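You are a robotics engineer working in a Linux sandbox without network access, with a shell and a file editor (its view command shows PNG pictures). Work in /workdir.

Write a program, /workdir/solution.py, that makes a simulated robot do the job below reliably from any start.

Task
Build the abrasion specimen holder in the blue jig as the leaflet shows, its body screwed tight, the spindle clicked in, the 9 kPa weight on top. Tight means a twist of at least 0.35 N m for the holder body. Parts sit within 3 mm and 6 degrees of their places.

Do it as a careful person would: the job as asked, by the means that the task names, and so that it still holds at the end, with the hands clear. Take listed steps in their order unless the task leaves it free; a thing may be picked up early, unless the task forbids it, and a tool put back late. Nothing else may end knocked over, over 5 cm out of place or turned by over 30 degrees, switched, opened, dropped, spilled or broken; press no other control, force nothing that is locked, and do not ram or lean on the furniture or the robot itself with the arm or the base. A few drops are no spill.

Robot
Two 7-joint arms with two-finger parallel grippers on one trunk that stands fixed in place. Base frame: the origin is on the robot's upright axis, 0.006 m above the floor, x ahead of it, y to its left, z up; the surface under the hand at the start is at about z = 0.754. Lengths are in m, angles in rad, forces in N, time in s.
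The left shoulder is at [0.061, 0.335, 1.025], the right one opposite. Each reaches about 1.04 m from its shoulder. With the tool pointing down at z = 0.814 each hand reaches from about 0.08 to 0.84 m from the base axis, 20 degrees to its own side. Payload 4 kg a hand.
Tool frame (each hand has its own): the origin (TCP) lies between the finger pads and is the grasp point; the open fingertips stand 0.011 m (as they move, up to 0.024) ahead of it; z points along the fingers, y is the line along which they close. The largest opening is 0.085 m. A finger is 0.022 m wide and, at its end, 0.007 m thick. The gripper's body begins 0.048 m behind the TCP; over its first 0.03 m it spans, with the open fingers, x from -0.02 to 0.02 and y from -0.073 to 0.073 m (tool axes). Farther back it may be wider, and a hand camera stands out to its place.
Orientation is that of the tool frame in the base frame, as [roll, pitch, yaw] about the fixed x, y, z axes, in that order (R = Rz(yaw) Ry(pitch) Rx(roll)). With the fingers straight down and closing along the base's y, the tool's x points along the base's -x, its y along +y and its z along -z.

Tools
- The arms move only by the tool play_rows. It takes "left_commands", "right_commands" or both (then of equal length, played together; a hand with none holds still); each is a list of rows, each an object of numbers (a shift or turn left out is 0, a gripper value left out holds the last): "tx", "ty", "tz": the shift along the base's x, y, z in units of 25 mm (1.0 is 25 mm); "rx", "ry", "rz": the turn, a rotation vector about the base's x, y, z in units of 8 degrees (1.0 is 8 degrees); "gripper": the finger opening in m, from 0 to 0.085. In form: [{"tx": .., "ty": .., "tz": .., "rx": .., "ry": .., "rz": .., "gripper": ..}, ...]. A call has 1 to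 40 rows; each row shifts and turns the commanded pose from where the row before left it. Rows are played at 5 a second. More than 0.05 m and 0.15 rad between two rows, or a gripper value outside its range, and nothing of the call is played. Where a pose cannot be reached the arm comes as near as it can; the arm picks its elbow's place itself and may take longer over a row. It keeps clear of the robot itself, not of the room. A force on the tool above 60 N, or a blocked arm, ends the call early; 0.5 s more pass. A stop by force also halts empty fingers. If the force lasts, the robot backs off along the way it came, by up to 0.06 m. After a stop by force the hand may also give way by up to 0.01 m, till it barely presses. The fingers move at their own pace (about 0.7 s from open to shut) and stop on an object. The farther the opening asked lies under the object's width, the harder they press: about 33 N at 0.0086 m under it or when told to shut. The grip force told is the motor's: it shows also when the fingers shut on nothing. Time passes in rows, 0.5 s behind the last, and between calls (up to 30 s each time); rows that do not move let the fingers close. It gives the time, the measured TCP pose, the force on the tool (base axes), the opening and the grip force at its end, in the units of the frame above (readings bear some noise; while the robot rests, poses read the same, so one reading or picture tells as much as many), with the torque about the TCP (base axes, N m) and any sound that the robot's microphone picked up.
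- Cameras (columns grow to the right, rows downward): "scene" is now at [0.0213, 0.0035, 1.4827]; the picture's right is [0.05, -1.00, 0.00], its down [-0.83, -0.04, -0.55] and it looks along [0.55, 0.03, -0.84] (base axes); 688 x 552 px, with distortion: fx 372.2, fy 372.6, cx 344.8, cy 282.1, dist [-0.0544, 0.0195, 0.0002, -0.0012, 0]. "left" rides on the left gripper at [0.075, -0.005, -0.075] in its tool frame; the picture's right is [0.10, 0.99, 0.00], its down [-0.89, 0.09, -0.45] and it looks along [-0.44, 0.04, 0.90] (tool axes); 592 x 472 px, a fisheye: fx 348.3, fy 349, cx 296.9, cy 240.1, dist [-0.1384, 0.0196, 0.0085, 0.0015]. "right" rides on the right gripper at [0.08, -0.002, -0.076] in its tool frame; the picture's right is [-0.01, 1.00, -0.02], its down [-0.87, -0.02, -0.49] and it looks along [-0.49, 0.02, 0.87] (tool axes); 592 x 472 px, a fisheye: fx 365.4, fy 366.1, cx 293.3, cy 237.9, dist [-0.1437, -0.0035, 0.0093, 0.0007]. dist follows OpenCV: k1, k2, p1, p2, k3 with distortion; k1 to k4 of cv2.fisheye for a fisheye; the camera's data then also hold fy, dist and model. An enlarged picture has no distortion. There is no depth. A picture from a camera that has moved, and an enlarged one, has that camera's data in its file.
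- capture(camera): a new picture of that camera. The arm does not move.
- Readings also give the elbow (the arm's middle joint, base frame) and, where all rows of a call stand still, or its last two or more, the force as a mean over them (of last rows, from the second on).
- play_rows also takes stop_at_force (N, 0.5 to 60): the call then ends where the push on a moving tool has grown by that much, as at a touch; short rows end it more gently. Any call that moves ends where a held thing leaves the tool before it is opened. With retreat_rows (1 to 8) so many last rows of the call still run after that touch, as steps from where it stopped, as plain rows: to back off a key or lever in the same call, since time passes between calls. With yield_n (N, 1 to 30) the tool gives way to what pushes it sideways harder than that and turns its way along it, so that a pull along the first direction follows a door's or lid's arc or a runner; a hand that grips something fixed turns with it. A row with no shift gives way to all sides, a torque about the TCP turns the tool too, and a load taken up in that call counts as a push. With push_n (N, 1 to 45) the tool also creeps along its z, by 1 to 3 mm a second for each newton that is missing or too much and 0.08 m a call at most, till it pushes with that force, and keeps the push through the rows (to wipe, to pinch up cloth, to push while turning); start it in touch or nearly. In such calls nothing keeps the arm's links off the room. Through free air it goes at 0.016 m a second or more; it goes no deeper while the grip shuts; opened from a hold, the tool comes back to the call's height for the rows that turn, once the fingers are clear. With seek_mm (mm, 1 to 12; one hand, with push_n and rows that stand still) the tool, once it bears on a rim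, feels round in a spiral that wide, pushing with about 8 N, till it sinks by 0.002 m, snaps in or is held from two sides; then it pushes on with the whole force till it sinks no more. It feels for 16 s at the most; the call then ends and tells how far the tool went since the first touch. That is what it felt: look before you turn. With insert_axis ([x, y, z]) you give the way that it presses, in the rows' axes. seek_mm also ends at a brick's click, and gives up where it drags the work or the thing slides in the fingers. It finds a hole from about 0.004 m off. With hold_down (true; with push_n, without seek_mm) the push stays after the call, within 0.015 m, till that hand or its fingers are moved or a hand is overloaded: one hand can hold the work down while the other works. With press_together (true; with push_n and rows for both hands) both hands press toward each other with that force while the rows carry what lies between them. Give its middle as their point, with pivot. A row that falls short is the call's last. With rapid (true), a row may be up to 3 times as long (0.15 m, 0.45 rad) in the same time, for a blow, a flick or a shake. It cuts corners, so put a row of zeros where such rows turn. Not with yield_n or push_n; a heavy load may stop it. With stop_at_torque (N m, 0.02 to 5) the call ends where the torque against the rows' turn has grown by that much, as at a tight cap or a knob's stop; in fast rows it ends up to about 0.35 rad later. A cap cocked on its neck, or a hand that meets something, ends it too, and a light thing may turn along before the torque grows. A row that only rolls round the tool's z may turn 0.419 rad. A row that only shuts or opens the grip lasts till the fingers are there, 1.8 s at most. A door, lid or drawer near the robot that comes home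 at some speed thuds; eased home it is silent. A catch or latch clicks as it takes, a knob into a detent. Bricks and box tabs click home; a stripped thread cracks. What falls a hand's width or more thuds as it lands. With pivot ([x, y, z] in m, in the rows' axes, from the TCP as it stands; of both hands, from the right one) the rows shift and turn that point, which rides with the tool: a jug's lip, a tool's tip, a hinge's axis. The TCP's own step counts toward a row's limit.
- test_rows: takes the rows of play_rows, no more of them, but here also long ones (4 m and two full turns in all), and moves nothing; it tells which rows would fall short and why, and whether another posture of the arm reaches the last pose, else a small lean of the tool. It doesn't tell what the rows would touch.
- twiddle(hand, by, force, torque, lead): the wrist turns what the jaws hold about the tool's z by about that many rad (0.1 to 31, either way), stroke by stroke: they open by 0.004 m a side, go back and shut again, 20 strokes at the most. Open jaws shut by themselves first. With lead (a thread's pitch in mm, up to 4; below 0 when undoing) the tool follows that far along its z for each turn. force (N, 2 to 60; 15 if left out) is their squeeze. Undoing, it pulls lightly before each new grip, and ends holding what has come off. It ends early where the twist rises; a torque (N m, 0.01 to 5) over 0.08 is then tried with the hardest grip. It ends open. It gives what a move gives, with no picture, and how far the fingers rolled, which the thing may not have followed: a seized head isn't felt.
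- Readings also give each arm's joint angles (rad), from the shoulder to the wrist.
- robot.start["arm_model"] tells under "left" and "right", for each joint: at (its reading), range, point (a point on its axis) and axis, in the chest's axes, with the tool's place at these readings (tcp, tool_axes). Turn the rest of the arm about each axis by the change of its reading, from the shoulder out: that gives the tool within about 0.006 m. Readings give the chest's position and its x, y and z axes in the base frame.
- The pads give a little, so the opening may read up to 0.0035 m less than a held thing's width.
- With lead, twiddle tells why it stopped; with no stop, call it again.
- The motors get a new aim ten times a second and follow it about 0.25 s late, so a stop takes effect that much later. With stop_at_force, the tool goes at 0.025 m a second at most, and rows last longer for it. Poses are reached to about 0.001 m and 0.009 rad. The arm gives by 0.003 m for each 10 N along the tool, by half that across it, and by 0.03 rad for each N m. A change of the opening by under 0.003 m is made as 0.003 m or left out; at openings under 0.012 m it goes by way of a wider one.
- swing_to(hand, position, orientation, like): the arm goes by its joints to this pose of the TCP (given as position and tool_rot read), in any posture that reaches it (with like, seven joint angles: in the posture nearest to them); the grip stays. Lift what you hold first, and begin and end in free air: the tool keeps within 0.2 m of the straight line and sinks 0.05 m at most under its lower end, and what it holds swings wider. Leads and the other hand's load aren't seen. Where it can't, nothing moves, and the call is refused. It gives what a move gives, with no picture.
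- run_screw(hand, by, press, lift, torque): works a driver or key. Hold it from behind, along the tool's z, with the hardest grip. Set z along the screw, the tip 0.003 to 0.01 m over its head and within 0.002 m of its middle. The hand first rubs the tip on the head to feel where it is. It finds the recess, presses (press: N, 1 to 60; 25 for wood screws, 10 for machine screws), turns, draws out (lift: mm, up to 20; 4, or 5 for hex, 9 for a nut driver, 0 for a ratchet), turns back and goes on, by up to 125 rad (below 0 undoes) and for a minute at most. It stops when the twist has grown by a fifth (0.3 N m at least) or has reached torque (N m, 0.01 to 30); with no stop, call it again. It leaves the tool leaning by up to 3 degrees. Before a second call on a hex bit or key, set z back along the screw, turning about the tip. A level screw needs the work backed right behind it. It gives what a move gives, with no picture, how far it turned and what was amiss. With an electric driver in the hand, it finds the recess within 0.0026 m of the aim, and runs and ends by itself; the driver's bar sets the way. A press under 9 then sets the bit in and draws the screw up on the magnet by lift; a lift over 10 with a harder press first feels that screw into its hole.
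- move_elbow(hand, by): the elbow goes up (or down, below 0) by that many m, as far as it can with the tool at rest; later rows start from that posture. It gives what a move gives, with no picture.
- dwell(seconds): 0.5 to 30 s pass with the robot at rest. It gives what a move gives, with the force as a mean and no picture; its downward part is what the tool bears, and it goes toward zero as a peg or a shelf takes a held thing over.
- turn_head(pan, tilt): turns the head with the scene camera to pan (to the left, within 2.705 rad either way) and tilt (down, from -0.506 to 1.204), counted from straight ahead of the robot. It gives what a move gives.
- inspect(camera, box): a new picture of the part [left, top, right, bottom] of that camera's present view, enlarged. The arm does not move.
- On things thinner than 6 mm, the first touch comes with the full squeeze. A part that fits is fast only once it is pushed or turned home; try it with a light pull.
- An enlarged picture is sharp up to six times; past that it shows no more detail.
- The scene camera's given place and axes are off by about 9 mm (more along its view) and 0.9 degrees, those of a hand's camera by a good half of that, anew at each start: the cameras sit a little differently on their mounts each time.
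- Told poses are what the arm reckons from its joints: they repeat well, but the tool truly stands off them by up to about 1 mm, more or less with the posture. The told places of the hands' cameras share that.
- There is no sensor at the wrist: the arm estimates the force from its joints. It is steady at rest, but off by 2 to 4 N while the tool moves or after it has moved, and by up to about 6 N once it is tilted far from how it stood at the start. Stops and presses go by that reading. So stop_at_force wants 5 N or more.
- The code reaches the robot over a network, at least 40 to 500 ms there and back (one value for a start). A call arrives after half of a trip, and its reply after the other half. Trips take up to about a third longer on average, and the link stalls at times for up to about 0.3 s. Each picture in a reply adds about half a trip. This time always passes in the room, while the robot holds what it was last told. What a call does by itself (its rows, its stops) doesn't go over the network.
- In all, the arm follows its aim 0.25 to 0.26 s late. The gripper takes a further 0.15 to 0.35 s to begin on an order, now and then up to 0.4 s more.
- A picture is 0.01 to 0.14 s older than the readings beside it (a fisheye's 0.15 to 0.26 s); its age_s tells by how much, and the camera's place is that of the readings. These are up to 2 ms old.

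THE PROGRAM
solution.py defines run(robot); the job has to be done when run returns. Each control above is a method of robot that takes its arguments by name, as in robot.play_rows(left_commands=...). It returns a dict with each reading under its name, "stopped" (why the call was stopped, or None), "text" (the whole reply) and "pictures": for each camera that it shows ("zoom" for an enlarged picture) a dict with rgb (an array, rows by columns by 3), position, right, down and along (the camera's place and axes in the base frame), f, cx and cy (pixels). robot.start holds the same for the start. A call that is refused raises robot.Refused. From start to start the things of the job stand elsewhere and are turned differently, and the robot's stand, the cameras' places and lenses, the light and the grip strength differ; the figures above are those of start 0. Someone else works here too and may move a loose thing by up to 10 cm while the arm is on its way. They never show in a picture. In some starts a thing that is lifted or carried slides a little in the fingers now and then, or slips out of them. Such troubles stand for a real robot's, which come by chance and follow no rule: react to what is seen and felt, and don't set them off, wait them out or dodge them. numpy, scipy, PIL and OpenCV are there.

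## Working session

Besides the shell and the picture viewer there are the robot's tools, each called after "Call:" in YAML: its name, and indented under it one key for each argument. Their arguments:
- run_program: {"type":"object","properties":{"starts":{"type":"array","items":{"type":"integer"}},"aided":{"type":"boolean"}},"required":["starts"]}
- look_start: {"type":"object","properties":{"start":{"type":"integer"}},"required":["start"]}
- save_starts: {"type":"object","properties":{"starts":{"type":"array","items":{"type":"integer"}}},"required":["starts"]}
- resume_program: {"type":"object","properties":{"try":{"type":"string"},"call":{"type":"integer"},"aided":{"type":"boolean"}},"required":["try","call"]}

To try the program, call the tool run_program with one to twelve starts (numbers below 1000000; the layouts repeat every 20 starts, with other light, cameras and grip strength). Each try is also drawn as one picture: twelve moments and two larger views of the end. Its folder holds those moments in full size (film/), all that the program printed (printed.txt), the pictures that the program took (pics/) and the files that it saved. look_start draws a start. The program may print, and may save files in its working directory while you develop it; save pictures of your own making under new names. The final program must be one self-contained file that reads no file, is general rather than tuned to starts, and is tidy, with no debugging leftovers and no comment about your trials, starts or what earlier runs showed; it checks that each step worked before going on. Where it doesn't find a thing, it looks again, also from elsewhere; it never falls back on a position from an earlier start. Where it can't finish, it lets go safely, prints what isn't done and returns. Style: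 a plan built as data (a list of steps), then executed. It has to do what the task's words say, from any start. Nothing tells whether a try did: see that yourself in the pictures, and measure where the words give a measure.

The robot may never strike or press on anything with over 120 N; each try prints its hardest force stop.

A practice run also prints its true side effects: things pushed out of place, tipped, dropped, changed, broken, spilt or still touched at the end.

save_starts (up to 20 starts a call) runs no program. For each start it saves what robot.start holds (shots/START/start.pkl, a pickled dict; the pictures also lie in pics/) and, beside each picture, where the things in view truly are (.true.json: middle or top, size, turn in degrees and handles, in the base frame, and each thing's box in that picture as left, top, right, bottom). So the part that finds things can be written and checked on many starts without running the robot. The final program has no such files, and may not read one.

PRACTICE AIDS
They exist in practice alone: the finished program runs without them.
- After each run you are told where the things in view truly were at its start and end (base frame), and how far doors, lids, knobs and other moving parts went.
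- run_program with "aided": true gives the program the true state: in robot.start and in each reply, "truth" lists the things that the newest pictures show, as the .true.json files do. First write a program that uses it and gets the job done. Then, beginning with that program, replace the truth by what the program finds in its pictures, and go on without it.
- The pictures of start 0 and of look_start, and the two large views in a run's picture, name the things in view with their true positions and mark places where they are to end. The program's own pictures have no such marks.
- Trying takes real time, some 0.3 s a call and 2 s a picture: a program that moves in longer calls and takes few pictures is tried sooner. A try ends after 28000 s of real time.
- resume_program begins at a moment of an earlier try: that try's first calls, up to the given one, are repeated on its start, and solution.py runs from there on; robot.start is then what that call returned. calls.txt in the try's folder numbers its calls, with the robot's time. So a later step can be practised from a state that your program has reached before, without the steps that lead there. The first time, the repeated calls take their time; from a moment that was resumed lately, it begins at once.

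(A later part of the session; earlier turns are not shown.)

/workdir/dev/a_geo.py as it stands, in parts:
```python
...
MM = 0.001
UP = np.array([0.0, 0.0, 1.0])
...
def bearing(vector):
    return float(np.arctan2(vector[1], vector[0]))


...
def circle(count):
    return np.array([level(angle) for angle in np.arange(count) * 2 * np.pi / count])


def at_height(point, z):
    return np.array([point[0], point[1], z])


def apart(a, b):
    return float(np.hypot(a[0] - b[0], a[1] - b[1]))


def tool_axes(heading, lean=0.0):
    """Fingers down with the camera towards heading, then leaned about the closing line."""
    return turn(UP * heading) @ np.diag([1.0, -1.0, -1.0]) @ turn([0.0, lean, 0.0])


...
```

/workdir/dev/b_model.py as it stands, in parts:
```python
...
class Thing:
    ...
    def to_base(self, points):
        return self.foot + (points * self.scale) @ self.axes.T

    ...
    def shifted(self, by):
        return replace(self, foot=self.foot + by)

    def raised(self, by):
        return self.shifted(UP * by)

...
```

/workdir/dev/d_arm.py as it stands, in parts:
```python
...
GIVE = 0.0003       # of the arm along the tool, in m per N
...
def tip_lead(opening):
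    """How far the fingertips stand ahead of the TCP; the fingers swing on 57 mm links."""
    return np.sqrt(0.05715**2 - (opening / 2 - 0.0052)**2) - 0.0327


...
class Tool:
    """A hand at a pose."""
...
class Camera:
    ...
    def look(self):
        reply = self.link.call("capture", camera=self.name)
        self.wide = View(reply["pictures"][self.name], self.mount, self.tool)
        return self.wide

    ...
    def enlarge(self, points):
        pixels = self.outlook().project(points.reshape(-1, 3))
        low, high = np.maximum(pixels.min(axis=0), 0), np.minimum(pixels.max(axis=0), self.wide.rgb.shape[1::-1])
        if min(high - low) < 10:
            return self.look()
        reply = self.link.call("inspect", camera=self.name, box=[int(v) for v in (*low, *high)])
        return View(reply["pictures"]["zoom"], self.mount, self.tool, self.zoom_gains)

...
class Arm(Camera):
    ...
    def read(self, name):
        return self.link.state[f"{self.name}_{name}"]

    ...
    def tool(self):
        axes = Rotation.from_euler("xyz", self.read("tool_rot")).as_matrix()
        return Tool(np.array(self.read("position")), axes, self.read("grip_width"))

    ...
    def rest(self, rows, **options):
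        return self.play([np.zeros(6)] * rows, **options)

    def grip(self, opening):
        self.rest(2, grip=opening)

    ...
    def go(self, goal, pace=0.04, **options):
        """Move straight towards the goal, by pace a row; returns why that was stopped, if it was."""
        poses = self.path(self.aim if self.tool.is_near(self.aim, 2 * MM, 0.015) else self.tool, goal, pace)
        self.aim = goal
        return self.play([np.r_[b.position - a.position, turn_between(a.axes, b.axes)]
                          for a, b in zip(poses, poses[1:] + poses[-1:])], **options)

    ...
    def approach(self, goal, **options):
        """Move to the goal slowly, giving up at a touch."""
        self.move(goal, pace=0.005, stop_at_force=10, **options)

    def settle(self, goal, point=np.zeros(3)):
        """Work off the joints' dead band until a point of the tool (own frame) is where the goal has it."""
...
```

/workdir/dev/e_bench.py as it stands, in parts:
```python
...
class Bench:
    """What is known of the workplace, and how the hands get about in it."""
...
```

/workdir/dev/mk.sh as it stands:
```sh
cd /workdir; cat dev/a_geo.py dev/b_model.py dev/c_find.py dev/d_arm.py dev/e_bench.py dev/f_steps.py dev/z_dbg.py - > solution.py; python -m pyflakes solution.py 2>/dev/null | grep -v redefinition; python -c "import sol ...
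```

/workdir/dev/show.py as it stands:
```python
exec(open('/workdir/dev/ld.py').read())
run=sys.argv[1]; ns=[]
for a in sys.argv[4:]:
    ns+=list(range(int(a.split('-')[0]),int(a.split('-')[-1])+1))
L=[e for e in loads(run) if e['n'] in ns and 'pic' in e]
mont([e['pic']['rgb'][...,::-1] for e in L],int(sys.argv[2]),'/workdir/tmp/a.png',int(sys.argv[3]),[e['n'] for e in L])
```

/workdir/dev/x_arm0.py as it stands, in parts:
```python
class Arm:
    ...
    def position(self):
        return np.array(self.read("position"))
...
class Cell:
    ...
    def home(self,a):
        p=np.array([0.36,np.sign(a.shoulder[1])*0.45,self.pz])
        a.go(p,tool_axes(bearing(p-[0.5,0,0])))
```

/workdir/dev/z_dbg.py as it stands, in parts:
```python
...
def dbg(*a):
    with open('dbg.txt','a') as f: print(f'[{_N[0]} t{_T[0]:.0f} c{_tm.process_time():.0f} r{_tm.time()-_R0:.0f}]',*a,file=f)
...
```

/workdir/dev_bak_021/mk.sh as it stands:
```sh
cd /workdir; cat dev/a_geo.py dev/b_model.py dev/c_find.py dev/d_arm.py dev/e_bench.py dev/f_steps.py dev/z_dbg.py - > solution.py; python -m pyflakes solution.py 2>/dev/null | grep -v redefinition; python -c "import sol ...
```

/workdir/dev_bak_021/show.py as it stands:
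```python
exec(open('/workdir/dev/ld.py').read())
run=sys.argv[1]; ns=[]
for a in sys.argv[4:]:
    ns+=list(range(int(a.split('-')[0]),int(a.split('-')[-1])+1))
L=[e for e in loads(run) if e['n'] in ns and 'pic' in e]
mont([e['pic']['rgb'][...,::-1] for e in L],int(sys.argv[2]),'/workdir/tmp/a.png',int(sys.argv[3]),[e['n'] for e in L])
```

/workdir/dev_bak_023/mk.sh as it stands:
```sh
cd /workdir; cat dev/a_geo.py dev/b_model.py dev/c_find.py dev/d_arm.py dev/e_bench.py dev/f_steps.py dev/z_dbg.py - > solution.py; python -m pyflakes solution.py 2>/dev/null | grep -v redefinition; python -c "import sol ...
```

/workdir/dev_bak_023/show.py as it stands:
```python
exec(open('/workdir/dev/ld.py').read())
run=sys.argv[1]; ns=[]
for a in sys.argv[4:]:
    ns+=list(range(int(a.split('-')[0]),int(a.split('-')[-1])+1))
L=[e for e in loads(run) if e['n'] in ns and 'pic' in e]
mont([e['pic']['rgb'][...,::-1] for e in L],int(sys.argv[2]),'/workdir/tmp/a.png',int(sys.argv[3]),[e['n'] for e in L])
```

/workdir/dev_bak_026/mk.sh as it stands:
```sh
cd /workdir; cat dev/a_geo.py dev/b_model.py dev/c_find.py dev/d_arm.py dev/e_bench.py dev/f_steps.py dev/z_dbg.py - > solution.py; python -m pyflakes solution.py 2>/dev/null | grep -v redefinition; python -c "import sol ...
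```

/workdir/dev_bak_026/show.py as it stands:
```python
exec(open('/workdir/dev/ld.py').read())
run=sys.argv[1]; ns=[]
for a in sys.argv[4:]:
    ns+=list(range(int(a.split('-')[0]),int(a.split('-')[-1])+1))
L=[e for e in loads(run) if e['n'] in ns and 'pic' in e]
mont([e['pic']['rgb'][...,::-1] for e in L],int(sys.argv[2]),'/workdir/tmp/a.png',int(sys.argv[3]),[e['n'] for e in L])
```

```bash
cd /workdir && cat dev/z_dbg.py; cat dev/x_fault.py
```

```text
# ======== dev logging
import pickle as _pk, time as _tm, traceback as _tb
np.set_printoptions(precision=2,suppress=True,linewidth=200)
_R0=_tm.time(); _N=[0]; TRUTH={}; _T=[0]; _B=[None]
_TN={'clamp ring':'clamp ring','cloth specimen':'cloth specimen','foam disc':'foam disc','brass insert':'brass insert','holder body':'holder body','spindle':'holder spindle','9 kPa weight':'thin loading weight'}
def dbg(*a):
    with open('dbg.txt','a') as f: print(f'[{_N[0]} t{_T[0]:.0f} c{_tm.process_time():.0f} r{_tm.time()-_R0:.0f}]',*a,file=f)
_call=Link.call
def _logged(self,name,**k):
    r=_call(self,name,**k); _N[0]+=1; _T[0]=self.state['t']
    h=k.get('hand') or ('left' if 'left_commands' in k else 'right' if 'right_commands' in k else None)
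    if h:
        with open('trace.txt','a') as f: print(_N[0],'t%.1f'%_T[0],name[:5],h[0],len(k.get(h+'_commands',[])),np.round(np.array(self.state[h+'_position'])*1000,1).tolist(),self.state[h+'_tool_rot'],'F',self.state[h+'_contact_force'],'g',self.state[h+'_grip_width'],'q',np.round(self.state[h+'_joint angles'],2).tolist(),file=f)
    for t in r.get('truth') or []: TRUTH[t['name']]=dict(t,n=_N[0])
    extra=[l for l in r['text'].split('\n') if l and not l.startswith(('t:','left_','right_','chest','head pan','taken')) and 'joints allow' not in l and 'has an f' not in l]
    if r['stopped'] or extra: dbg('  call',{a:b for a,b in k.items() if 'commands' not in a},[x.split('; the commanded pose')[0].replace('the force on the tool changed by as much as was asked','force')[:160] for x in extra])
    for cam,p in r.get('pictures',{}).items():
        d=dict(p); d['rgb']=cv2.imencode('.png',p['rgb'])[1]
        b=_B[0]; mount={c.name:c.mount.copy() for c in b.cameras}[k['camera']] if b else None
        with open('log.pks','ab') as f: _pk.dump(dict(n=_N[0],cam=k.get('camera'),kind=cam,pic=d,mount=mount,gains={c.name:c.zoom_gains for c in b.cameras}[k['camera']] if b else 1.0,state={a:b for a,b in self.state.items() if a not in('pictures','arm_model','text')}),f)
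    return r
Link.call=_logged
def _tup(t): return None if t is None else (t.shape.name,t.foot,t.axes,t.wide,t.tall,t.match)
def _keep(tag,**k):
    with open('log.pks','ab') as f: _pk.dump(dict(n=_N[0],tag=tag,**k),f)
def _d(t):
    T=TRUTH.get(_TN.get(t.shape.name)); s=f'{t.shape.name} m{t.match:.2f} at {np.round(t.foot*1000,1)} tilt {np.degrees(t.tilt):.1f} w{t.wide:.3f} t{t.tall:.3f}'
    if T and T['n']>=_N[0]-3: s+=f" err {np.round((t.middle-T['centre'])*1000,1)} ttilt {T['tilt']} h{T['size'][2]}"
    return s
def _hook(owner,name,show):
    f=getattr(owner,name) if owner else globals()[name]
    def g(*a,**k):
        r=f(*a,**k); show(r,*a,**k); return r
    if owner: setattr(owner,name,g)
    else: globals()[name]=g
_FITS=[]
_hook(None,'fit',lambda r,*a,**k:_FITS.append(r))
_hook(Bench,'__init__',lambda r,b,*a:_B.__setitem__(0,b))
_hook(Bench,'confirm',lambda r,b,c,p,g:dbg('confirm',c.name,'g%.2f'%g.match,_d(r)))
_hook(Bench,'cross_check',lambda r,b,c,g:dbg('cross',_d(r),[round(f.match,2) for f in _FITS[-5:]]))
_hook(None,'locate',lambda r,g,*a:(dbg('locate',_d(r)),_keep('locate',guess=_tup(g),thing=_tup(r))))
_hook(Bench,'likely_spot',lambda r,*a:dbg('NOTE spot',r*1000))
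_hook(Bench,'measure',lambda r,*a:(dbg('measure',_d(r)),_keep('measure',thing=_tup(r))))
_hook(Bench,'choose_grasp',lambda r,b,p,t,a,goal=None:dbg('grasp',r[0].name,'roll %.2f lean %.2f'%(r[0].roll(r[1]),np.arctan2(t.axes[:,2]@r[1].axes[:,0],-t.axes[:,2]@r[1].axes[:,2])),'at %.0f'%t.to_own(r[1].to_base(UP*0.018))[2],('NOTE stopover %s %s'%(goal.middle,goal.axes[:,2])) if goal else '','awk %.2f'%b.awkwardness(*r),['STRIKES '+o.shape.name for o in b.known() if o.shape is not p.shape and r[1].strikes(o.hull())] or ''))
_hook(None,'calibrate',lambda r,b,a:dbg('calib',a.name,_d(r),'yaw %.3f'%r.yaw,'mount',a.mount*1000))
_hook(None,'see_in_hand',lambda r,b,a,p:(dbg('inhand',r,_d(a.load),'held',a.held.foot*1000,'near %.2f wide %.2f'%(_FITS[-2].match,_FITS[-1].match),'open',a.tool.opening,a.read('grasp_force')),_keep('inhand',thing=_tup(a.load))))
_hook(None,'lower',lambda r,b,a,p:dbg('lowered',(a.load.foot-b.seat(p,a).foot)*1000,a.read('contact_force')))
_hook(None,'free_sector',lambda r,b,a,p:dbg('sector',a.name,'roll %.2f sweep %.2f cost %.2f'%(a.roll(r[0]),r[1],r[2])))
_hook(Arm,'spin',lambda r,a,angle,pace,**k:k and dbg('spin',angle,r,a.read('ft_torque')[2],a.read('grasp_force')))
_hook(None,'disc_outline',lambda r,a,p:dbg('outline',r[0],'%.2f'%r[1]))
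_release=release
def release(arm,part):
    dbg('release',arm.read('contact_force'),arm.tool.opening); _release(arm,part)
_carry=carry_out
def _state(b):
    return dict(gains={c.name:c.zoom_gains for c in b.cameras},jig=_tup(b.jig),mounts={c.name:c.mount.copy() for c in b.cameras},offsets={a.name:o for a,o in b.offsets.items()},places=[_tup(t) for t in b.places.values()],stack={s.name:h for s,h in b.stack.items()},heights=list(b.heights),park=b.park_height)
def carry_out(step,bench):
    dbg('==',step.says); _keep('state',says=step.says,bench=_state(bench))
    def do(b,p):
        try: step.do(b,p)
        except Setback as e: dbg('SETBACK',e,[f.name for f in _tb.extract_tb(e.__traceback__) if f.name!='g'][1:]); raise
    def check(b,p):
        k=len(_FITS)
        try: r=step.check(b,p)
        except Setback as e: dbg('SETBACK in check',e); raise
        T=p and TRUTH.get(_TN[p.shape.name])
        dbg('check',r,(_d(_FITS[-1])+' off %s'%((_FITS[-1].middle-b.seat(p).middle)*1000)) if len(_FITS)>k else (T and (T['centre'],T['tilt'],T['foot_top_z'],T['n'])))
        return r
    return _carry(replace(step,do=do,check=check),bench)
def resume(robot,S,says,first):
    shapes={s.name:s for s in (JIG,RING,CLOTH,FOAM,INSERT,BODY,SPINDLE,WEIGHT)}
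    mk=lambda t:Thing(shapes[t[0]],*t[1:])
    robot.start['pictures']={c:robot.capture(camera=c)['pictures'][c] for c in('scene','left','right')}; _N[0]+=3
    b=Bench(robot); b.jig=mk(S['jig']); b.park_height=S['park']; b.heights=S['heights']
    for c in b.cameras: c.mount[:]=S['mounts'][c.name]; c.zoom_gains=S.get('gains',{}).get(c.name,1.0)
    b.offsets={a:S['offsets'][a.name] for a in b.arms if a.name in S['offsets']}
    b.places={mk(t).shape:mk(t) for t in S['places']}; b.stack={shapes[n]:h for n,h in S['stack'].items()}
    b.last_looks={s:(b.vantage,View(first,b.head.mount)) for s in b.places}; b.survey()
    return b,PLAN[[s.says for s in PLAN].index(says):]

# ======== practice only: the program lets parts fall by itself to exercise its recoveries
_RINGS=np.array([[0.393, 0.196], [0.603, -0.068], [0.257, 0.02], [0.518, 0.033], [0.652, -0.232], [0.412, 0.021], [0.267, 0.023], [0.636, -0.217], [0.503, -0.249], [0.375, 0.104], [0.398, -0.009], [0.312, -0.231], [0.492, 0.084], [0.313, -0.12], [0.447, -0.11], [0.639, -0.077], [0.461, 0.168], [0.447, -0.01], [0.384, -0.314], [0.743, 0.183]])
_DONE=set(); _LAY=[]
_line_up=line_up
def line_up(bench,arm,part):
    if not _LAY: _LAY.append(int(np.argmin(np.linalg.norm(_RINGS-bench.places[RING].foot[:2],axis=1))) if RING in bench.places else -1)
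    key=part.shape.name.split()[0 if part.soft else -1]
    f=FAULTS.get(_LAY[0],FAULTS[-1]).get(key)
    if f is None or key in _DONE: return _line_up(bench,arm,part)
    _DONE.add(key)
    if f>1:
        r=_line_up(bench,arm,part); g=arm.aim.shifted(level(_LAY[0])*f*MM); arm.go(g); arm.settle(g); dbg('NOTE offset',key,f); return r
    t=arm.tool; way=(bench.jig.foot-t.position)*[1,1,0]
    g=bench.cleared(t.shifted(way-unit(way)*f),arm.held)
    bench.travel(arm,g); h=arm.load.foot[2]-bench.table; o=arm.tool.opening
    arm.grip(o+0.012); arm.rest(5); arm.grip(o if part.soft else o-0.01); arm.look(); T=TRUTH[_TN[part.shape.name]]
    dbg('NOTE dropped',key,'from %.0f'%(h*1000),T['centre'],'tilt',T['tilt'],'over table %.0f'%((T['foot_top_z'][0]-bench.table)*1000))
    return _line_up(bench,arm,part)
```

```bash
cd /workdir && cat > dev/x_pinch.py <<'EOF'

def run(robot):
    robot.start['pictures']={c:robot.capture(camera=c)['pictures'][c] for c in('scene','left','right')}
    b=Bench(robot); arm=b.arms[1]; W=0.0402; table=0.7277
    def T():
        arm.look(); return TRUTH['cloth specimen']
    axes=tool_axes(bearing(arm.tool.axes[:,0]))
    for rep in range(2):
      for sq,press,ease in ((1.6,7,0),(4,7,0),(7,7,0),(12,7,0),(4,7,1),(7,7,1),(4,12,0),(1.6,12,0),(20,7,0)):
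        t=T(); c=np.array(t['centre'])
        over=Tool(at_height(c,table+0.004+tip_lead(W+0.014)),axes,W+0.014)
        arm.go(over.raised(0.02),grip=over.opening); arm.go(over,pace=0.005); arm.settle(over)
        arm.grip(W+4.8*MM)
        arm.go(over.raised(-0.012),pace=MM,stop_at_force=press)
        f0=arm.read('contact_force')[2]; z0=arm.tool.position[2]
        if ease: arm.go(arm.tool.raised(0.6*MM))
        arm.grip(W+1.6*MM); o1=arm.tool.opening
        arm.grip(W-sq*MM); o2=arm.tool.opening; f1=arm.read('contact_force')[2]; g=arm.read('grasp_force')
        t1=T()
        s=arm.go(arm.tool.raised(0.009),pace=0.002); t2=T(); o3=arm.tool.opening
        s2=arm.go(arm.tool.shifted([0.0,0.0,0.04]),pace=0.03); arm.go(arm.tool.shifted([0.05,0.0,0]),pace=0.03); arm.go(arm.tool.shifted([-0.05,0.0,0]),pace=0.03); t3=T()
        z=lambda t:'%.1f/%d'%((t['centre'][2]-table)*1000,t['tilt'])
        dbg('TEST',sq,press,ease,'f0 %.1f z0 %.1f f1 %.1f g %.1f'%(f0,z0*1000,f1,g),'open',o1,o2,o3,z(t1),z(t2),z(t3),bool(s),bool(s2))
        arm.go(replace(over.raised(0.002),opening=o3),pace=0.005); arm.grip(W+0.003); arm.grip(W+0.01); arm.go(over.raised(0.02))
EOF
sh dev/mk.sh < dev/x_pinch.py
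```

```text
(no output)
```

Call:
resume_program:
  try: "034_start59"
  call: 287
  aided: true

```text
start 59: the program crashed; ended at 462 s after 4 calls; force stops 0; side effects: none; picture: runs/035_start59/film.png
truly, at the start (base frame, m): clamp ring middle [0.743, 0.183, 0.737], turned -80.0 degrees; cloth specimen middle [0.561, 0.132, 0.755], turned -84.0 degrees; foam disc middle [0.554, 0.2, 0.756], turned -84.0 degrees; brass insert middle [0.451, 0.161, 0.742], turned 20.0 degrees; thin loading weight middle [0.503, -0.008, 0.739], turned -14.0 degrees; holder body middle [0.415, 0.001, 0.749], turned -116.0 degrees; holder spindle middle [0.567, 0.079, 0.801], turned -84.0 degrees; disc stand middle [0.56, 0.145, 0.744], turned -84.0 degrees; label middle [0.643, 0.489, 0.806], turned -99.0 degrees; steel wash pot middle [0.545, -0.248, 0.79], turned -152.0 degrees; label feeder middle [0.687, 0.482, 0.767], turned -99.0 degrees; thick loading weight middle [0.454, -0.303, 0.744], turned -113.0 degrees; lab bottle middle [0.899, 0.243, 0.802], turned 16.0 degrees
truly, at the end (base frame, m): 
Traceback (most recent call last):
  File "solution.py", line 1886, in run
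    t=T(); c=np.array(t['centre'])
  File "solution.py", line 1882, in T
    arm.look(); return TRUTH['cloth specimen']
                       ~~~~~^^^^^^^^^^^^^^^^^^
KeyError: 'cloth specimen'
```

```bash
cd /workdir && sed -n '322,324p' runs/034_start59/calls.txt; python - <<'EOF'
s=open('/workdir/dev/x_pinch.py').read()
s=s.replace("""        arm.look(); return TRUTH['cloth specimen']
""","""        for cam in (arm,b.head,b.arms[0]):
            cam.look()
            if TRUTH.get('cloth specimen',{}).get('n')==_N[0]: break
        return TRUTH.get('cloth specimen',dict(centre=[0.512,-0.147,0.7285],tilt=-1))
""")
open('/workdir/dev/x_pinch.py','w').write(s)
EOF
sh dev/mk.sh < dev/x_pinch.py
```

```text
322 523.7 s play_rows
323 523.9 s inspect
324 526.9 s play_rows
```

Call:
resume_program:
  try: "034_start59"
  call: 323
  aided: true

```text
start 59: the program ran to its end; ended at 1069 s after 397 calls; force stops 0; side effects: none; picture: runs/036_start59/film.png
truly, at the start (base frame, m): clamp ring middle [0.743, 0.183, 0.737], turned -80.0 degrees; cloth specimen middle [0.561, 0.132, 0.755], turned -84.0 degrees; foam disc middle [0.554, 0.2, 0.756], turned -84.0 degrees; brass insert middle [0.451, 0.161, 0.742], turned 20.0 degrees; thin loading weight middle [0.503, -0.008, 0.739], turned -14.0 degrees; holder body middle [0.415, 0.001, 0.749], turned -116.0 degrees; holder spindle middle [0.567, 0.079, 0.801], turned -84.0 degrees; disc stand middle [0.56, 0.145, 0.744], turned -84.0 degrees; label middle [0.643, 0.489, 0.806], turned -99.0 degrees; steel wash pot middle [0.545, -0.248, 0.79], turned -152.0 degrees; label feeder middle [0.687, 0.482, 0.767], turned -99.0 degrees; thick loading weight middle [0.454, -0.303, 0.744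], turned -113.0 degrees; lab bottle middle [0.899, 0.243, 0.802], turned 16.0 degrees
truly, at the end (base frame, m): clamp ring middle [0.585, -0.065, 0.748], turned -99.0 degrees; cloth specimen middle [0.503, -0.154, 0.729], turned 0.0 degrees; foam disc middle [0.554, 0.2, 0.756], turned -84.0 degrees; brass insert middle [0.451, 0.161, 0.742], turned 20.0 degrees; thin loading weight middle [0.503, -0.008, 0.739], turned -14.0 degrees; holder body middle [0.415, 0.001, 0.749], turned -116.0 degrees; holder spindle middle [0.567, 0.079, 0.801], turned -84.0 degrees; steel wash pot middle [0.545, -0.249, 0.79], turned -152.0 degrees; thick loading weight middle [0.454, -0.303, 0.744], turned -113.0 degrees; disc stand middle [0.56, 0.145, 0.744], turned -84.0 degrees; leaflet middle [0.862, -0.157, 0.866], turned -110.0 degrees; label middle [0.643, 0.489, 0.806], turned -99.0 degrees
```

```bash
cd /workdir && grep TEST runs/036_start59/dbg.txt | cut -c1-170
```

```text
[18 t547 c1 r73] TEST 1.6 7 0 f0 1.3 z0 749.5 f1 2.8 g 9.0 open 0.0424 0.0397 0.0397 1.3/180 1.3/180 1.3/180 False False
[42 t579 c1 r103] TEST 4 7 0 f0 0.9 z0 749.7 f1 4.4 g 10.6 open 0.0416 0.0389 0.046 1.3/180 1.3/180 1.3/180 True False
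[65 t610 c1 r130] TEST 7 7 0 f0 -0.2 z0 749.7 f1 4.2 g 3.3 open 0.0424 0.0332 0.0323 1.3/180 1.3/180 1.3/180 True False
[84 t638 c1 r160] TEST 12 7 0 f0 0.0 z0 749.7 f1 7.9 g 3.3 open 0.0424 0.0292 0.0279 6.3/173 12.3/164 1.3/0 False False
[108 t670 c1 r194] TEST 4 7 1 f0 1.4 z0 749.6 f1 1.4 g 0.6 open 0.042 0.0359 0.0359 6.3/27 14.3/4 55.3/4 False False
[134 t705 c1 r231] TEST 7 7 1 f0 -0.8 z0 749.5 f1 2.9 g 0.7 open 0.042 0.0336 0.0332 6.3/31 1.3/0 1.3/0 False False
[153 t733 c1 r264] TEST 4 12 0 f0 1.4 z0 749.5 f1 3.5 g 0.5 open 0.0424 0.0367 0.0363 6.3/0 13.3/0 49.3/0 False False
[173 t761 c2 r300] TEST 1.6 12 0 f0 1.3 z0 750.4 f1 2.5 g 0.1 open 0.0428 0.0336 0.0384 5.3/4 12.3/3 52.3/3 False False
[199 t795 c2 r333] TEST 20 7 0 f0 -1.0 z0 749.6 f1 7.0 g 1.7 open 0.0416 0.0212 0.0208 7.3/41 1.3/0 1.3/0 False False
[221 t824 c2 r357] TEST 1.6 7 0 f0 0.3 z0 749.8 f1 3.1 g 1.6 open 0.0416 0.0359 0.0389 5.3/25 1.3/0 1.3/0 False False
[242 t852 c2 r377] TEST 4 7 0 f0 0.7 z0 749.7 f1 5.9 g 0.8 open 0.0416 0.034 0.0367 6.3/26 1.3/0 1.3/0 False False
[261 t880 c2 r398] TEST 7 7 0 f0 0.6 z0 749.8 f1 4.2 g 0.6 open 0.042 0.0344 0.0344 13.3/36 10.3/29 1.3/0 False False
[280 t907 c2 r421] TEST 12 7 0 f0 -0.8 z0 749.7 f1 4.8 g 0.1 open 0.0424 0.0279 0.0279 2.3/8 1.3/0 1.3/0 False False
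[302 t941 c2 r446] TEST 4 7 1 f0 0.9 z0 749.9 f1 3.0 g 0.5 open 0.042 0.0359 0.0359 5.3/12 1.3/0 1.3/0 False False
[325 t973 c2 r470] TEST 7 7 1 f0 0.2 z0 749.7 f1 1.8 g 0.2 open 0.042 0.0332 0.0328 13.3/37 8.3/22 1.3/0 False False
[348 t1004 c3 r493] TEST 4 12 0 f0 0.5 z0 749.7 f1 5.0 g 2.0 open 0.042 0.0336 0.0359 5.3/25 1.3/0 1.3/0 False False
[366 t1030 c3 r519] TEST 1.6 12 0 f0 0.7 z0 749.8 f1 1.9 g 0.3 open 0.042 0.0393 0.0393 3.3/3 12.3/2 49.3/2 False False
[390 t1062 c3 r546] TEST 20 7 0 f0 -0.2 z0 749.7 f1 8.0 g 2.8 open 0.0424 0.0212 0.0204 1.3/3 1.3/0 1.3/0 True False
```

```bash
cd /workdir && python dev/show.py 036_start59 6 250 $(python - <<'EOF'
import re
L=[l.split() for l in open('/workdir/runs/036_start59/trace.txt')]
ns=[int(l[0]) for l in L]
# picture calls right before the 7-row lift
out=[]
for i,l in enumerate(L):
    if l[4]=='7' and int(l[0])-int(L[i-1][0])>=2 and L[i-1][4]=='2': out.append(int(L[i-1][0])+1)
print(*out[:18])
EOF
)
```

```text
(no output)
```

View /workdir/tmp/a.png

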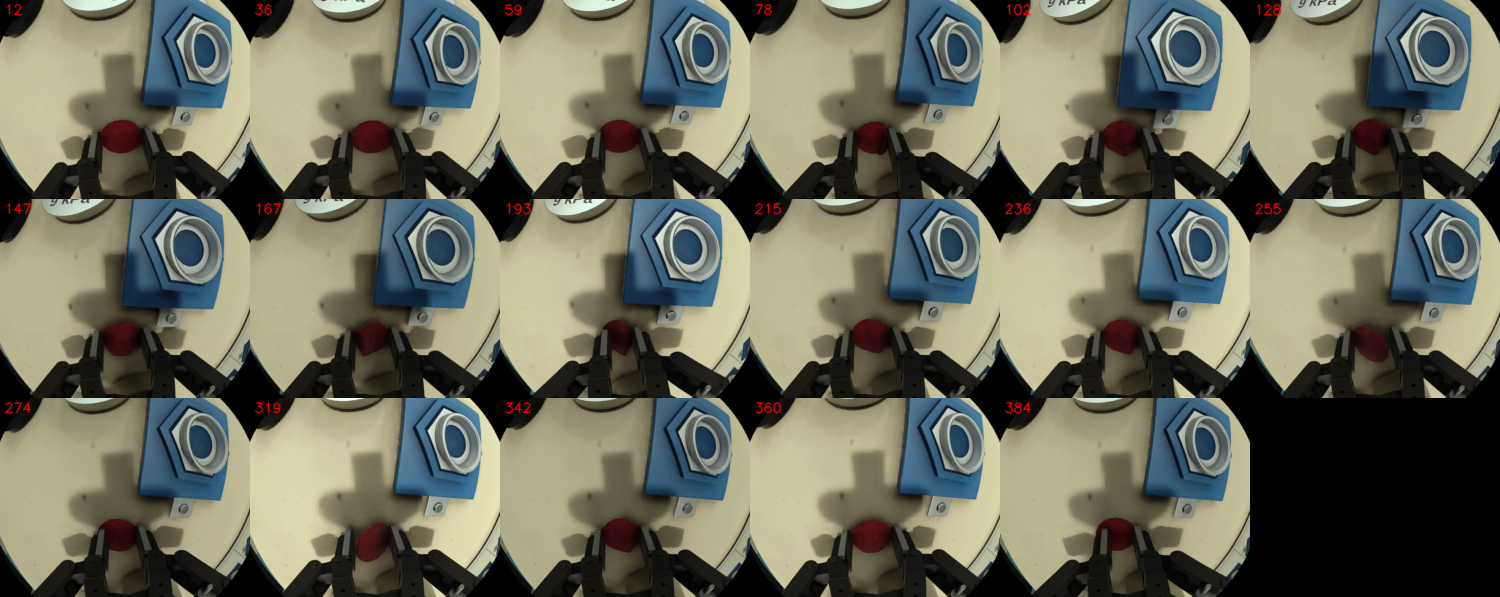

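```bash
cd /workdir && python - <<'EOF'
s=open('/workdir/dev/x_pinch.py').read()
s=s.replace("for rep in range(2):","for rep in range(4):")
s=s.replace("((1.6,7,0),(4,7,0),(7,7,0),(12,7,0),(4,7,1),(7,7,1),(4,12,0),(1.6,12,0),(20,7,0))","((1.6,15,0),(1.6,15,1),(1.6,7,1),(3,15,1),(1.6,7,0))")
s=s.replace("    axes=tool_axes(bearing(arm.tool.axes[:,0]))\n","    h0=bearing(arm.tool.axes[:,0])\n")
s=s.replace("        t=T(); c=np","        axes=tool_axes(h0+0.3*rep); t=T(); c=np")
s=s.replace("bool(s),bool(s2))","bool(s),bool(s2),'rot',np.round(r1,3))").replace("        t1=T()\n","        t1=T(); r1=arm.tool.axes[2,:2]*1000\n")
open('/workdir/dev/x_pinch.py','w').write(s)
EOF
sh dev/mk.sh < dev/x_pinch.py
```

```text
(no output)
```

Call:
resume_program:
  try: "034_start59"
  call: 323
  aided: true

```text
start 59: the program crashed; ended at 785 s after 201 calls; force stops 0; side effects: wash pot is still touched; picture: runs/037_start59/film.png
truly, at the start (base frame, m): clamp ring middle [0.743, 0.183, 0.737], turned -80.0 degrees; cloth specimen middle [0.561, 0.132, 0.755], turned -84.0 degrees; foam disc middle [0.554, 0.2, 0.756], turned -84.0 degrees; brass insert middle [0.451, 0.161, 0.742], turned 20.0 degrees; thin loading weight middle [0.503, -0.008, 0.739], turned -14.0 degrees; holder body middle [0.415, 0.001, 0.749], turned -116.0 degrees; holder spindle middle [0.567, 0.079, 0.801], turned -84.0 degrees; disc stand middle [0.56, 0.145, 0.744], turned -84.0 degrees; label middle [0.643, 0.489, 0.806], turned -99.0 degrees; steel wash pot middle [0.545, -0.248, 0.79], turned -152.0 degrees; label feeder middle [0.687, 0.482, 0.767], turned -99.0 degrees; thick loading weight middle [0.454, -0.303, 0.744], turned -113.0 degrees; lab bottle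 middle [0.899, 0.243, 0.802], turned 16.0 degrees
truly, at the end (base frame, m): clamp ring middle [0.585, -0.065, 0.748], turned -99.0 degrees; cloth specimen middle [0.51, -0.173, 0.729], turned 159.0 degrees; foam disc middle [0.554, 0.2, 0.756], turned -84.0 degrees; brass insert middle [0.451, 0.161, 0.742], turned 20.0 degrees; thin loading weight middle [0.503, -0.008, 0.739], turned -14.0 degrees; holder body middle [0.415, 0.001, 0.749], turned -116.0 degrees; holder spindle middle [0.567, 0.079, 0.801], turned -84.0 degrees; steel wash pot middle [0.545, -0.247, 0.791], turned -152.0 degrees; thick loading weight middle [0.454, -0.303, 0.744], turned -113.0 degrees; disc stand middle [0.56, 0.145, 0.744], turned -84.0 degrees; leaflet middle [0.862, -0.157, 0.866], turned -110.0 degrees; label middle [0.643, 0.489, 0.806], turned -99.0 degrees
Traceback (most recent call last):
  File "solution.py", line 1891, in run
    arm.go(over.raised(0.02),grip=over.opening); arm.go(over,pace=0.005); arm.settle(over)
                                                                          ~~~~~~~~~~^^^^^^
  File "solution.py", line 1007, in settle
    raise Setback("the hand did not get to its place")
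<run_path>.Setback: the hand did not get to its place
```

```bash
cd /workdir && grep TEST runs/037_start59/dbg.txt | cut -d']' -f2- | cut -c1-170
```

```text
 TEST 1.6 15 0 f0 3.2 z0 750.7 f1 2.8 g 0.8 open 0.0416 0.0389 0.0389 2.3/180 1.3/180 1.3/180 False False rot [-2.   -3.59]
 TEST 1.6 15 1 f0 1.3 z0 749.9 f1 1.7 g 2.0 open 0.0416 0.0397 0.0389 1.3/180 1.3/180 1.3/180 False False rot [ 0.   -1.59]
 TEST 1.6 7 1 f0 -0.5 z0 749.8 f1 -0.5 g 2.9 open 0.0416 0.0397 0.0389 1.3/180 1.3/180 1.3/180 False False rot [-0.    1.59]
 TEST 3 15 1 f0 1.3 z0 750.0 f1 2.1 g 6.8 open 0.042 0.0393 0.0367 1.3/180 1.3/180 1.3/180 True False rot [-0.    1.59]
 TEST 1.6 7 0 f0 -1.1 z0 749.7 f1 2.3 g 0.6 open 0.042 0.0389 0.0384 1.3/180 1.3/180 1.3/180 False False rot [ 2.   -1.59]
 TEST 1.6 15 0 f0 3.5 z0 750.4 f1 4.3 g 1.5 open 0.0424 0.0389 0.0384 3.3/180 3.3/180 3.3/180 True False rot [-4.    4.59]
 TEST 1.6 15 1 f0 -0.2 z0 749.5 f1 2.0 g 1.2 open 0.0416 0.0389 0.0384 2.3/180 1.3/180 1.3/180 False False rot [ 0.   -1.59]
 TEST 1.6 7 1 f0 -0.2 z0 749.8 f1 -0.5 g 0.1 open 0.0416 0.0384 0.0384 4.3/180 1.3/180 1.3/180 False False rot [-14.   -10.59]
```

```bash
cd /workdir && cat > dev/x_pinch.py <<'EOF'

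def run(robot):
    robot.start['pictures']={c:robot.capture(camera=c)['pictures'][c] for c in('scene','left','right')}
    b=Bench(robot); arm=b.arms[1]; W=0.0402; table=0.7277
    def T():
        for cam in (arm,b.head,b.arms[0]):
            cam.look()
            if TRUTH.get('cloth specimen',{}).get('n')==_N[0]: break
        return TRUTH.get('cloth specimen',dict(centre=[0.512,-0.147,0.7285],tilt=-1))
    axes=tool_axes(bearing(arm.tool.axes[:,0])); home=Tool(np.array([0.505,-0.13,table+0.03]),axes)
    for rep in range(1):
      for o0,o1,push in ((24,12,6),(24,4,6),(24,0,6),(30,12,6),(30,0,6),(16,0,6),(24,0,12),(30,18,6)):
        t=T(); c=np.array(t['centre'])
        if apart(c,home.position)>0.03: dbg('TEST far',c); return
        over=Tool(at_height(c,table+0.006+tip_lead(o0*MM)),axes,o0*MM)
        arm.go(over.raised(0.02),grip=over.opening); arm.approach(over); arm.settle(over)
        arm.go(over.raised(-0.012),pace=MM,stop_at_force=7)
        f0=arm.read('contact_force')[2]; z0=arm.tool.position[2]
        arm.go(arm.tool.raised(-push*GIVE)); arm.grip(o1*MM); arm.rest(2)
        o2=arm.tool.opening; f1=arm.read('contact_force')[2]; g=arm.read('grasp_force')
        t1=T(); n=_N[0]
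        s=arm.go(arm.tool.raised(0.012),pace=0.002); t2=T(); o3=arm.tool.opening
        arm.enlarge(arm.tool.to_base(UP*0.02+0.04*circle(8))); n=_N[0]
        s2=arm.go(arm.tool.shifted([0.0,0.0,0.04]),pace=0.03); arm.go(arm.tool.shifted([0.05,0.0,0]),pace=0.03); arm.go(home.raised(0.04),pace=0.03); t3=T()
        z=lambda t:'%.1f/%d'%((t['centre'][2]-table)*1000,t['tilt'])
        dbg('TEST',n,o0,o1,push,'f0 %.1f z0 %.1f f1 %.1f g %.1f'%(f0,z0*1000,f1,g),'open',o2,o3,z(t1),z(t2),z(t3),bool(s),bool(s2))
        arm.go(home.raised(-0.003),pace=0.005,stop_at_force=10)
        for o in (0.016,0.024,0.032,0.045): arm.grip(o)
        arm.go(home.raised(0.02))
EOF
sh dev/mk.sh < dev/x_pinch.py
```

```text
(no output)
```

Call:
resume_program:
  try: "034_start59"
  call: 323
  aided: true

```text
start 59: the program ran to its end; ended at 781 s after 213 calls; force stops 0; side effects: none; picture: runs/038_start59/film.png
truly, at the start (base frame, m): clamp ring middle [0.743, 0.183, 0.737], turned -80.0 degrees; cloth specimen middle [0.561, 0.132, 0.755], turned -84.0 degrees; foam disc middle [0.554, 0.2, 0.756], turned -84.0 degrees; brass insert middle [0.451, 0.161, 0.742], turned 20.0 degrees; thin loading weight middle [0.503, -0.008, 0.739], turned -14.0 degrees; holder body middle [0.415, 0.001, 0.749], turned -116.0 degrees; holder spindle middle [0.567, 0.079, 0.801], turned -84.0 degrees; disc stand middle [0.56, 0.145, 0.744], turned -84.0 degrees; label middle [0.643, 0.489, 0.806], turned -99.0 degrees; steel wash pot middle [0.545, -0.248, 0.79], turned -152.0 degrees; label feeder middle [0.687, 0.482, 0.767], turned -99.0 degrees; thick loading weight middle [0.454, -0.303, 0.744], turned -113.0 degrees; lab bottle middle [0.899, 0.243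, 0.802], turned 16.0 degrees
truly, at the end (base frame, m):
```

```bash
cd /workdir && grep TEST runs/038_start59/dbg.txt | cut -d']' -f2- | cut -c1-170; python dev/show.py 038_start59 4 300 $(grep TEST runs/038_start59/dbg.txt | grep -v far | cut -d']' -f2- | awk '{print $2}')
```

```text
 TEST 15 24 12 6 f0 1.6 z0 753.6 f1 5.6 g 1.0 open 0.012 0.0115 1.3/180 1.3/180 1.3/180 False False
 TEST 38 24 4 6 f0 0.0 z0 753.4 f1 5.0 g 23.8 open 0.0 0.004 1.3/180 1.3/180 1.3/180 True False
 TEST 66 24 0 6 f0 0.2 z0 753.5 f1 3.8 g 23.9 open 0.0 0.0 1.3/180 1.3/180 1.3/180 True False
 TEST 92 30 12 6 f0 1.4 z0 753.1 f1 5.4 g 1.2 open 0.012 0.0115 1.3/180 1.3/180 1.3/180 False False
 TEST 117 30 0 6 f0 -0.2 z0 753.1 f1 5.5 g 23.7 open 0.0 0.0 1.3/180 1.3/180 1.3/180 True False
 TEST 148 16 0 6 f0 1.0 z0 753.9 f1 3.8 g 24.2 open 0.0 0.0 2.3/180 2.3/180 2.3/180 True False
 TEST 174 24 0 12 f0 0.4 z0 753.3 f1 6.3 g 23.3 open 0.0 0.0 1.3/180 1.3/180 1.3/180 True False
 TEST 198 30 18 6 f0 -0.1 z0 753.1 f1 4.1 g 0.0 open 0.0176 0.0176 1.3/180 1.3/180 1.3/180 False False
```

View /workdir/tmp/a.png

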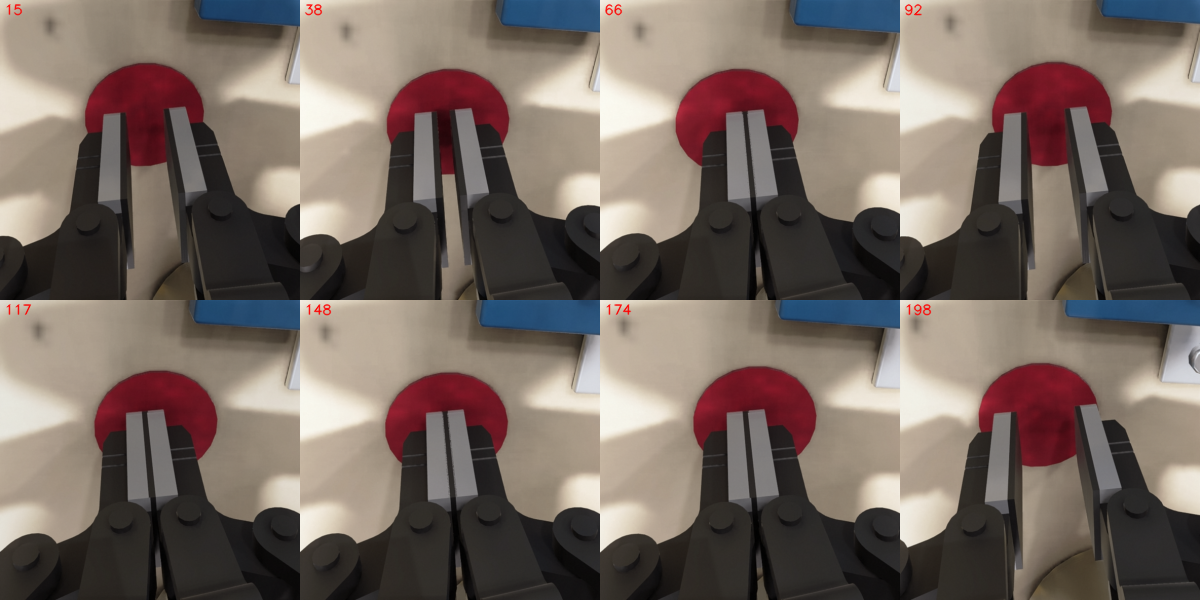

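```bash
cd /workdir && python - <<'EOF'
s=open('/workdir/dev/x_pinch.py').read()
s=s.replace("((24,12,6),(24,4,6),(24,0,6),(30,12,6),(30,0,6),(16,0,6),(24,0,12),(30,18,6))","((45,13,0),(45,13,6),(45,7,0),(45,7,6),(45,13,14),(45,16,3))")
s=s.replace("for rep in range(1):","for rep in range(2):")
s=s.replace("arm.go(arm.tool.raised(-push*GIVE)); arm.grip(o1*MM)","arm.grip(W+1.6*MM); arm.go(arm.tool.raised(-push*GIVE)); arm.grip(o1*MM)")
open('/workdir/dev/x_pinch.py','w').write(s)
EOF
sh dev/mk.sh < dev/x_pinch.py
```

```text
(no output)
```

Call:
resume_program:
  try: "034_start59"
  call: 323
  aided: true

```text
start 59: the program ran to its end; ended at 934 s after 309 calls; force stops 0; side effects: none; picture: runs/039_start59/film.png
truly, at the start (base frame, m): clamp ring middle [0.743, 0.183, 0.737], turned -80.0 degrees; cloth specimen middle [0.561, 0.132, 0.755], turned -84.0 degrees; foam disc middle [0.554, 0.2, 0.756], turned -84.0 degrees; brass insert middle [0.451, 0.161, 0.742], turned 20.0 degrees; thin loading weight middle [0.503, -0.008, 0.739], turned -14.0 degrees; holder body middle [0.415, 0.001, 0.749], turned -116.0 degrees; holder spindle middle [0.567, 0.079, 0.801], turned -84.0 degrees; disc stand middle [0.56, 0.145, 0.744], turned -84.0 degrees; label middle [0.643, 0.489, 0.806], turned -99.0 degrees; steel wash pot middle [0.545, -0.248, 0.79], turned -152.0 degrees; label feeder middle [0.687, 0.482, 0.767], turned -99.0 degrees; thick loading weight middle [0.454, -0.303, 0.744], turned -113.0 degrees; lab bottle middle [0.899, 0.243, 0.802], turned 16.0 degrees
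truly, at the end (base frame, m): clamp ring middle [0.585, -0.065, 0.748], turned -99.0 degrees; cloth specimen middle [0.54, -0.14, 0.729], turned -175.0 degrees; foam disc middle [0.554, 0.2, 0.756], turned -84.0 degrees; brass insert middle [0.451, 0.161, 0.742], turned 20.0 degrees; thin loading weight middle [0.503, -0.008, 0.739], turned -14.0 degrees; holder body middle [0.415, 0.001, 0.749], turned -116.0 degrees; holder spindle middle [0.567, 0.079, 0.801], turned -84.0 degrees; steel wash pot middle [0.545, -0.249, 0.79], turned -152.0 degrees; thick loading weight middle [0.454, -0.303, 0.744], turned -113.0 degrees; disc stand middle [0.56, 0.145, 0.744], turned -84.0 degrees; leaflet middle [0.862, -0.157, 0.866], turned -110.0 degrees; label middle [0.643, 0.489, 0.806], turned -99.0 degrees
```

```bash
cd /workdir && R=039_start59; grep TEST runs/$R/dbg.txt | cut -d']' -f2- | cut -c1-170; python dev/show.py $R 6 240 $(grep TEST runs/$R/dbg.txt | grep -v far | cut -d']' -f2- | awk '{print $2}')
```

```text
 TEST 17 45 13 0 f0 1.7 z0 749.7 f1 0.9 g 0.0 open 0.0124 0.0124 2.3/172 1.3/180 1.3/180 False False
 TEST 45 45 13 6 f0 1.0 z0 749.7 f1 0.0 g 0.0 open 0.0141 0.0141 1.3/180 1.3/180 1.3/180 False False
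 TEST 72 45 7 0 f0 0.7 z0 749.7 f1 7.0 g 0.5 open 0.0067 0.0067 1.3/180 1.3/180 1.3/180 False False
 TEST 96 45 7 6 f0 0.0 z0 749.6 f1 -0.8 g 0.0 open 0.0063 0.0063 1.3/180 1.3/180 1.3/180 False False
 TEST 118 45 13 14 f0 -0.2 z0 749.7 f1 18.4 g 3.5 open 0.0141 0.0128 7.3/164 10.3/150 1.3/180 True False
 TEST 141 45 16 3 f0 -0.1 z0 749.9 f1 8.8 g 0.2 open 0.0164 0.0164 1.3/180 1.3/180 1.3/180 False False
 TEST 171 45 13 0 f0 0.8 z0 749.7 f1 9.2 g 3.1 open 0.0132 0.0124 1.3/180 1.3/180 1.3/180 False False
 TEST 193 45 13 6 f0 -0.3 z0 749.6 f1 11.2 g 4.4 open 0.0124 0.0111 1.3/180 1.3/180 1.3/180 True False
 TEST 218 45 7 0 f0 0.4 z0 749.6 f1 8.9 g 1.9 open 0.0067 0.0061 1.3/180 1.3/180 1.3/180 False False
 TEST 245 45 7 6 f0 0.9 z0 749.7 f1 9.6 g 1.5 open 0.0076 0.0076 1.3/180 1.3/180 1.3/180 False False
 TEST 272 45 13 14 f0 -0.1 z0 749.7 f1 0.2 g 0.0 open 0.0128 0.0128 19.3/108 19.3/107 1.3/180 False False
 TEST 296 45 16 3 f0 -0.1 z0 749.6 f1 1.9 g 0.1 open 0.0147 0.0147 1.3/172 1.3/180 1.3/180 False False
```

View /workdir/tmp/a.png

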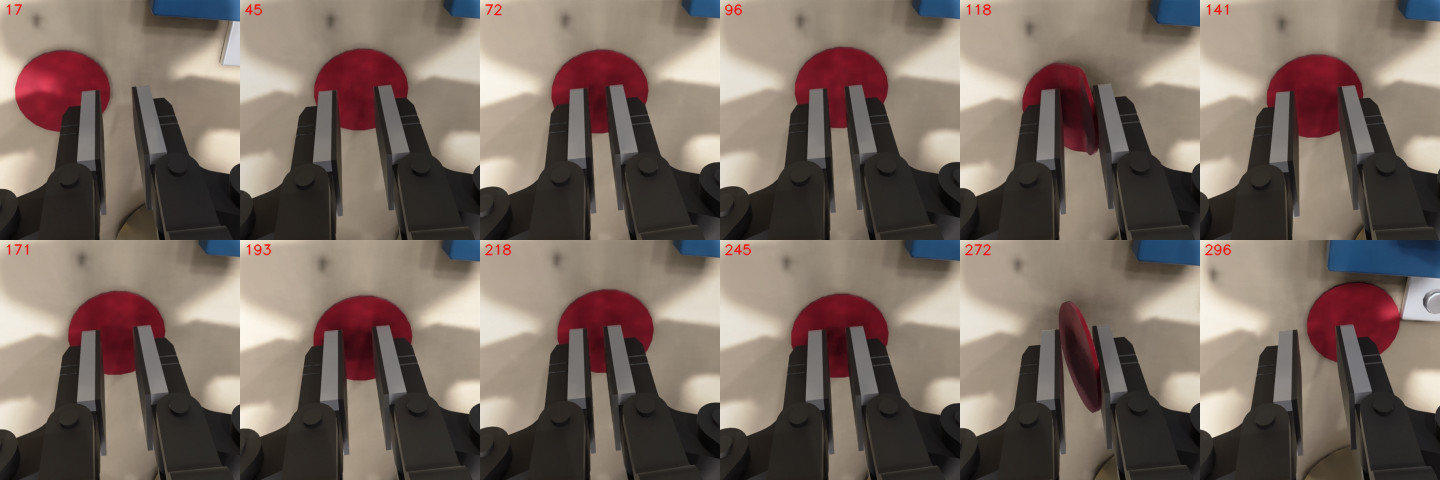

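```bash
cd /workdir && python - <<'EOF'
s=open('/workdir/dev/x_pinch.py').read()
s=s.replace("((45,13,0),(45,13,6),(45,7,0),(45,7,6),(45,13,14),(45,16,3))","((45,38.5,15),(45,36,15),(45,38.5,25),(45,36,25),(45,33,25),(45,36,38),(45,33,15))")
s=s.replace("for o in (0.016,0.024,0.032,0.045)","for o in (0.0415,0.046)")
open('/workdir/dev/x_pinch.py','w').write(s)
EOF
sh dev/mk.sh < dev/x_pinch.py
```

```text
(no output)
```

Call:
resume_program:
  try: "034_start59"
  call: 323
  aided: true

```text
start 59: the program ran to its end; ended at 959 s after 321 calls; force stops 0; side effects: none; picture: runs/040_start59/film.png
truly, at the start (base frame, m): clamp ring middle [0.743, 0.183, 0.737], turned -80.0 degrees; cloth specimen middle [0.561, 0.132, 0.755], turned -84.0 degrees; foam disc middle [0.554, 0.2, 0.756], turned -84.0 degrees; brass insert middle [0.451, 0.161, 0.742], turned 20.0 degrees; thin loading weight middle [0.503, -0.008, 0.739], turned -14.0 degrees; holder body middle [0.415, 0.001, 0.749], turned -116.0 degrees; holder spindle middle [0.567, 0.079, 0.801], turned -84.0 degrees; disc stand middle [0.56, 0.145, 0.744], turned -84.0 degrees; label middle [0.643, 0.489, 0.806], turned -99.0 degrees; steel wash pot middle [0.545, -0.248, 0.79], turned -152.0 degrees; label feeder middle [0.687, 0.482, 0.767], turned -99.0 degrees; thick loading weight middle [0.454, -0.303, 0.744], turned -113.0 degrees; lab bottle middle [0.899, 0.243, 0.802], turned 16.0 degrees
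truly, at the end (base frame, m): clamp ring middle [0.585, -0.065, 0.748], turned -99.0 degrees; cloth specimen middle [0.49, -0.144, 0.729], turned 166.0 degrees; foam disc middle [0.554, 0.2, 0.756], turned -84.0 degrees; brass insert middle [0.451, 0.161, 0.742], turned 20.0 degrees; thin loading weight middle [0.503, -0.008, 0.739], turned -14.0 degrees; holder body middle [0.415, 0.001, 0.749], turned -116.0 degrees; holder spindle middle [0.567, 0.079, 0.801], turned -84.0 degrees; steel wash pot middle [0.545, -0.249, 0.79], turned -152.0 degrees; thick loading weight middle [0.454, -0.303, 0.744], turned -113.0 degrees; disc stand middle [0.56, 0.145, 0.744], turned -84.0 degrees; leaflet middle [0.862, -0.157, 0.866], turned -110.0 degrees; label middle [0.643, 0.489, 0.806], turned -99.0 degrees
```

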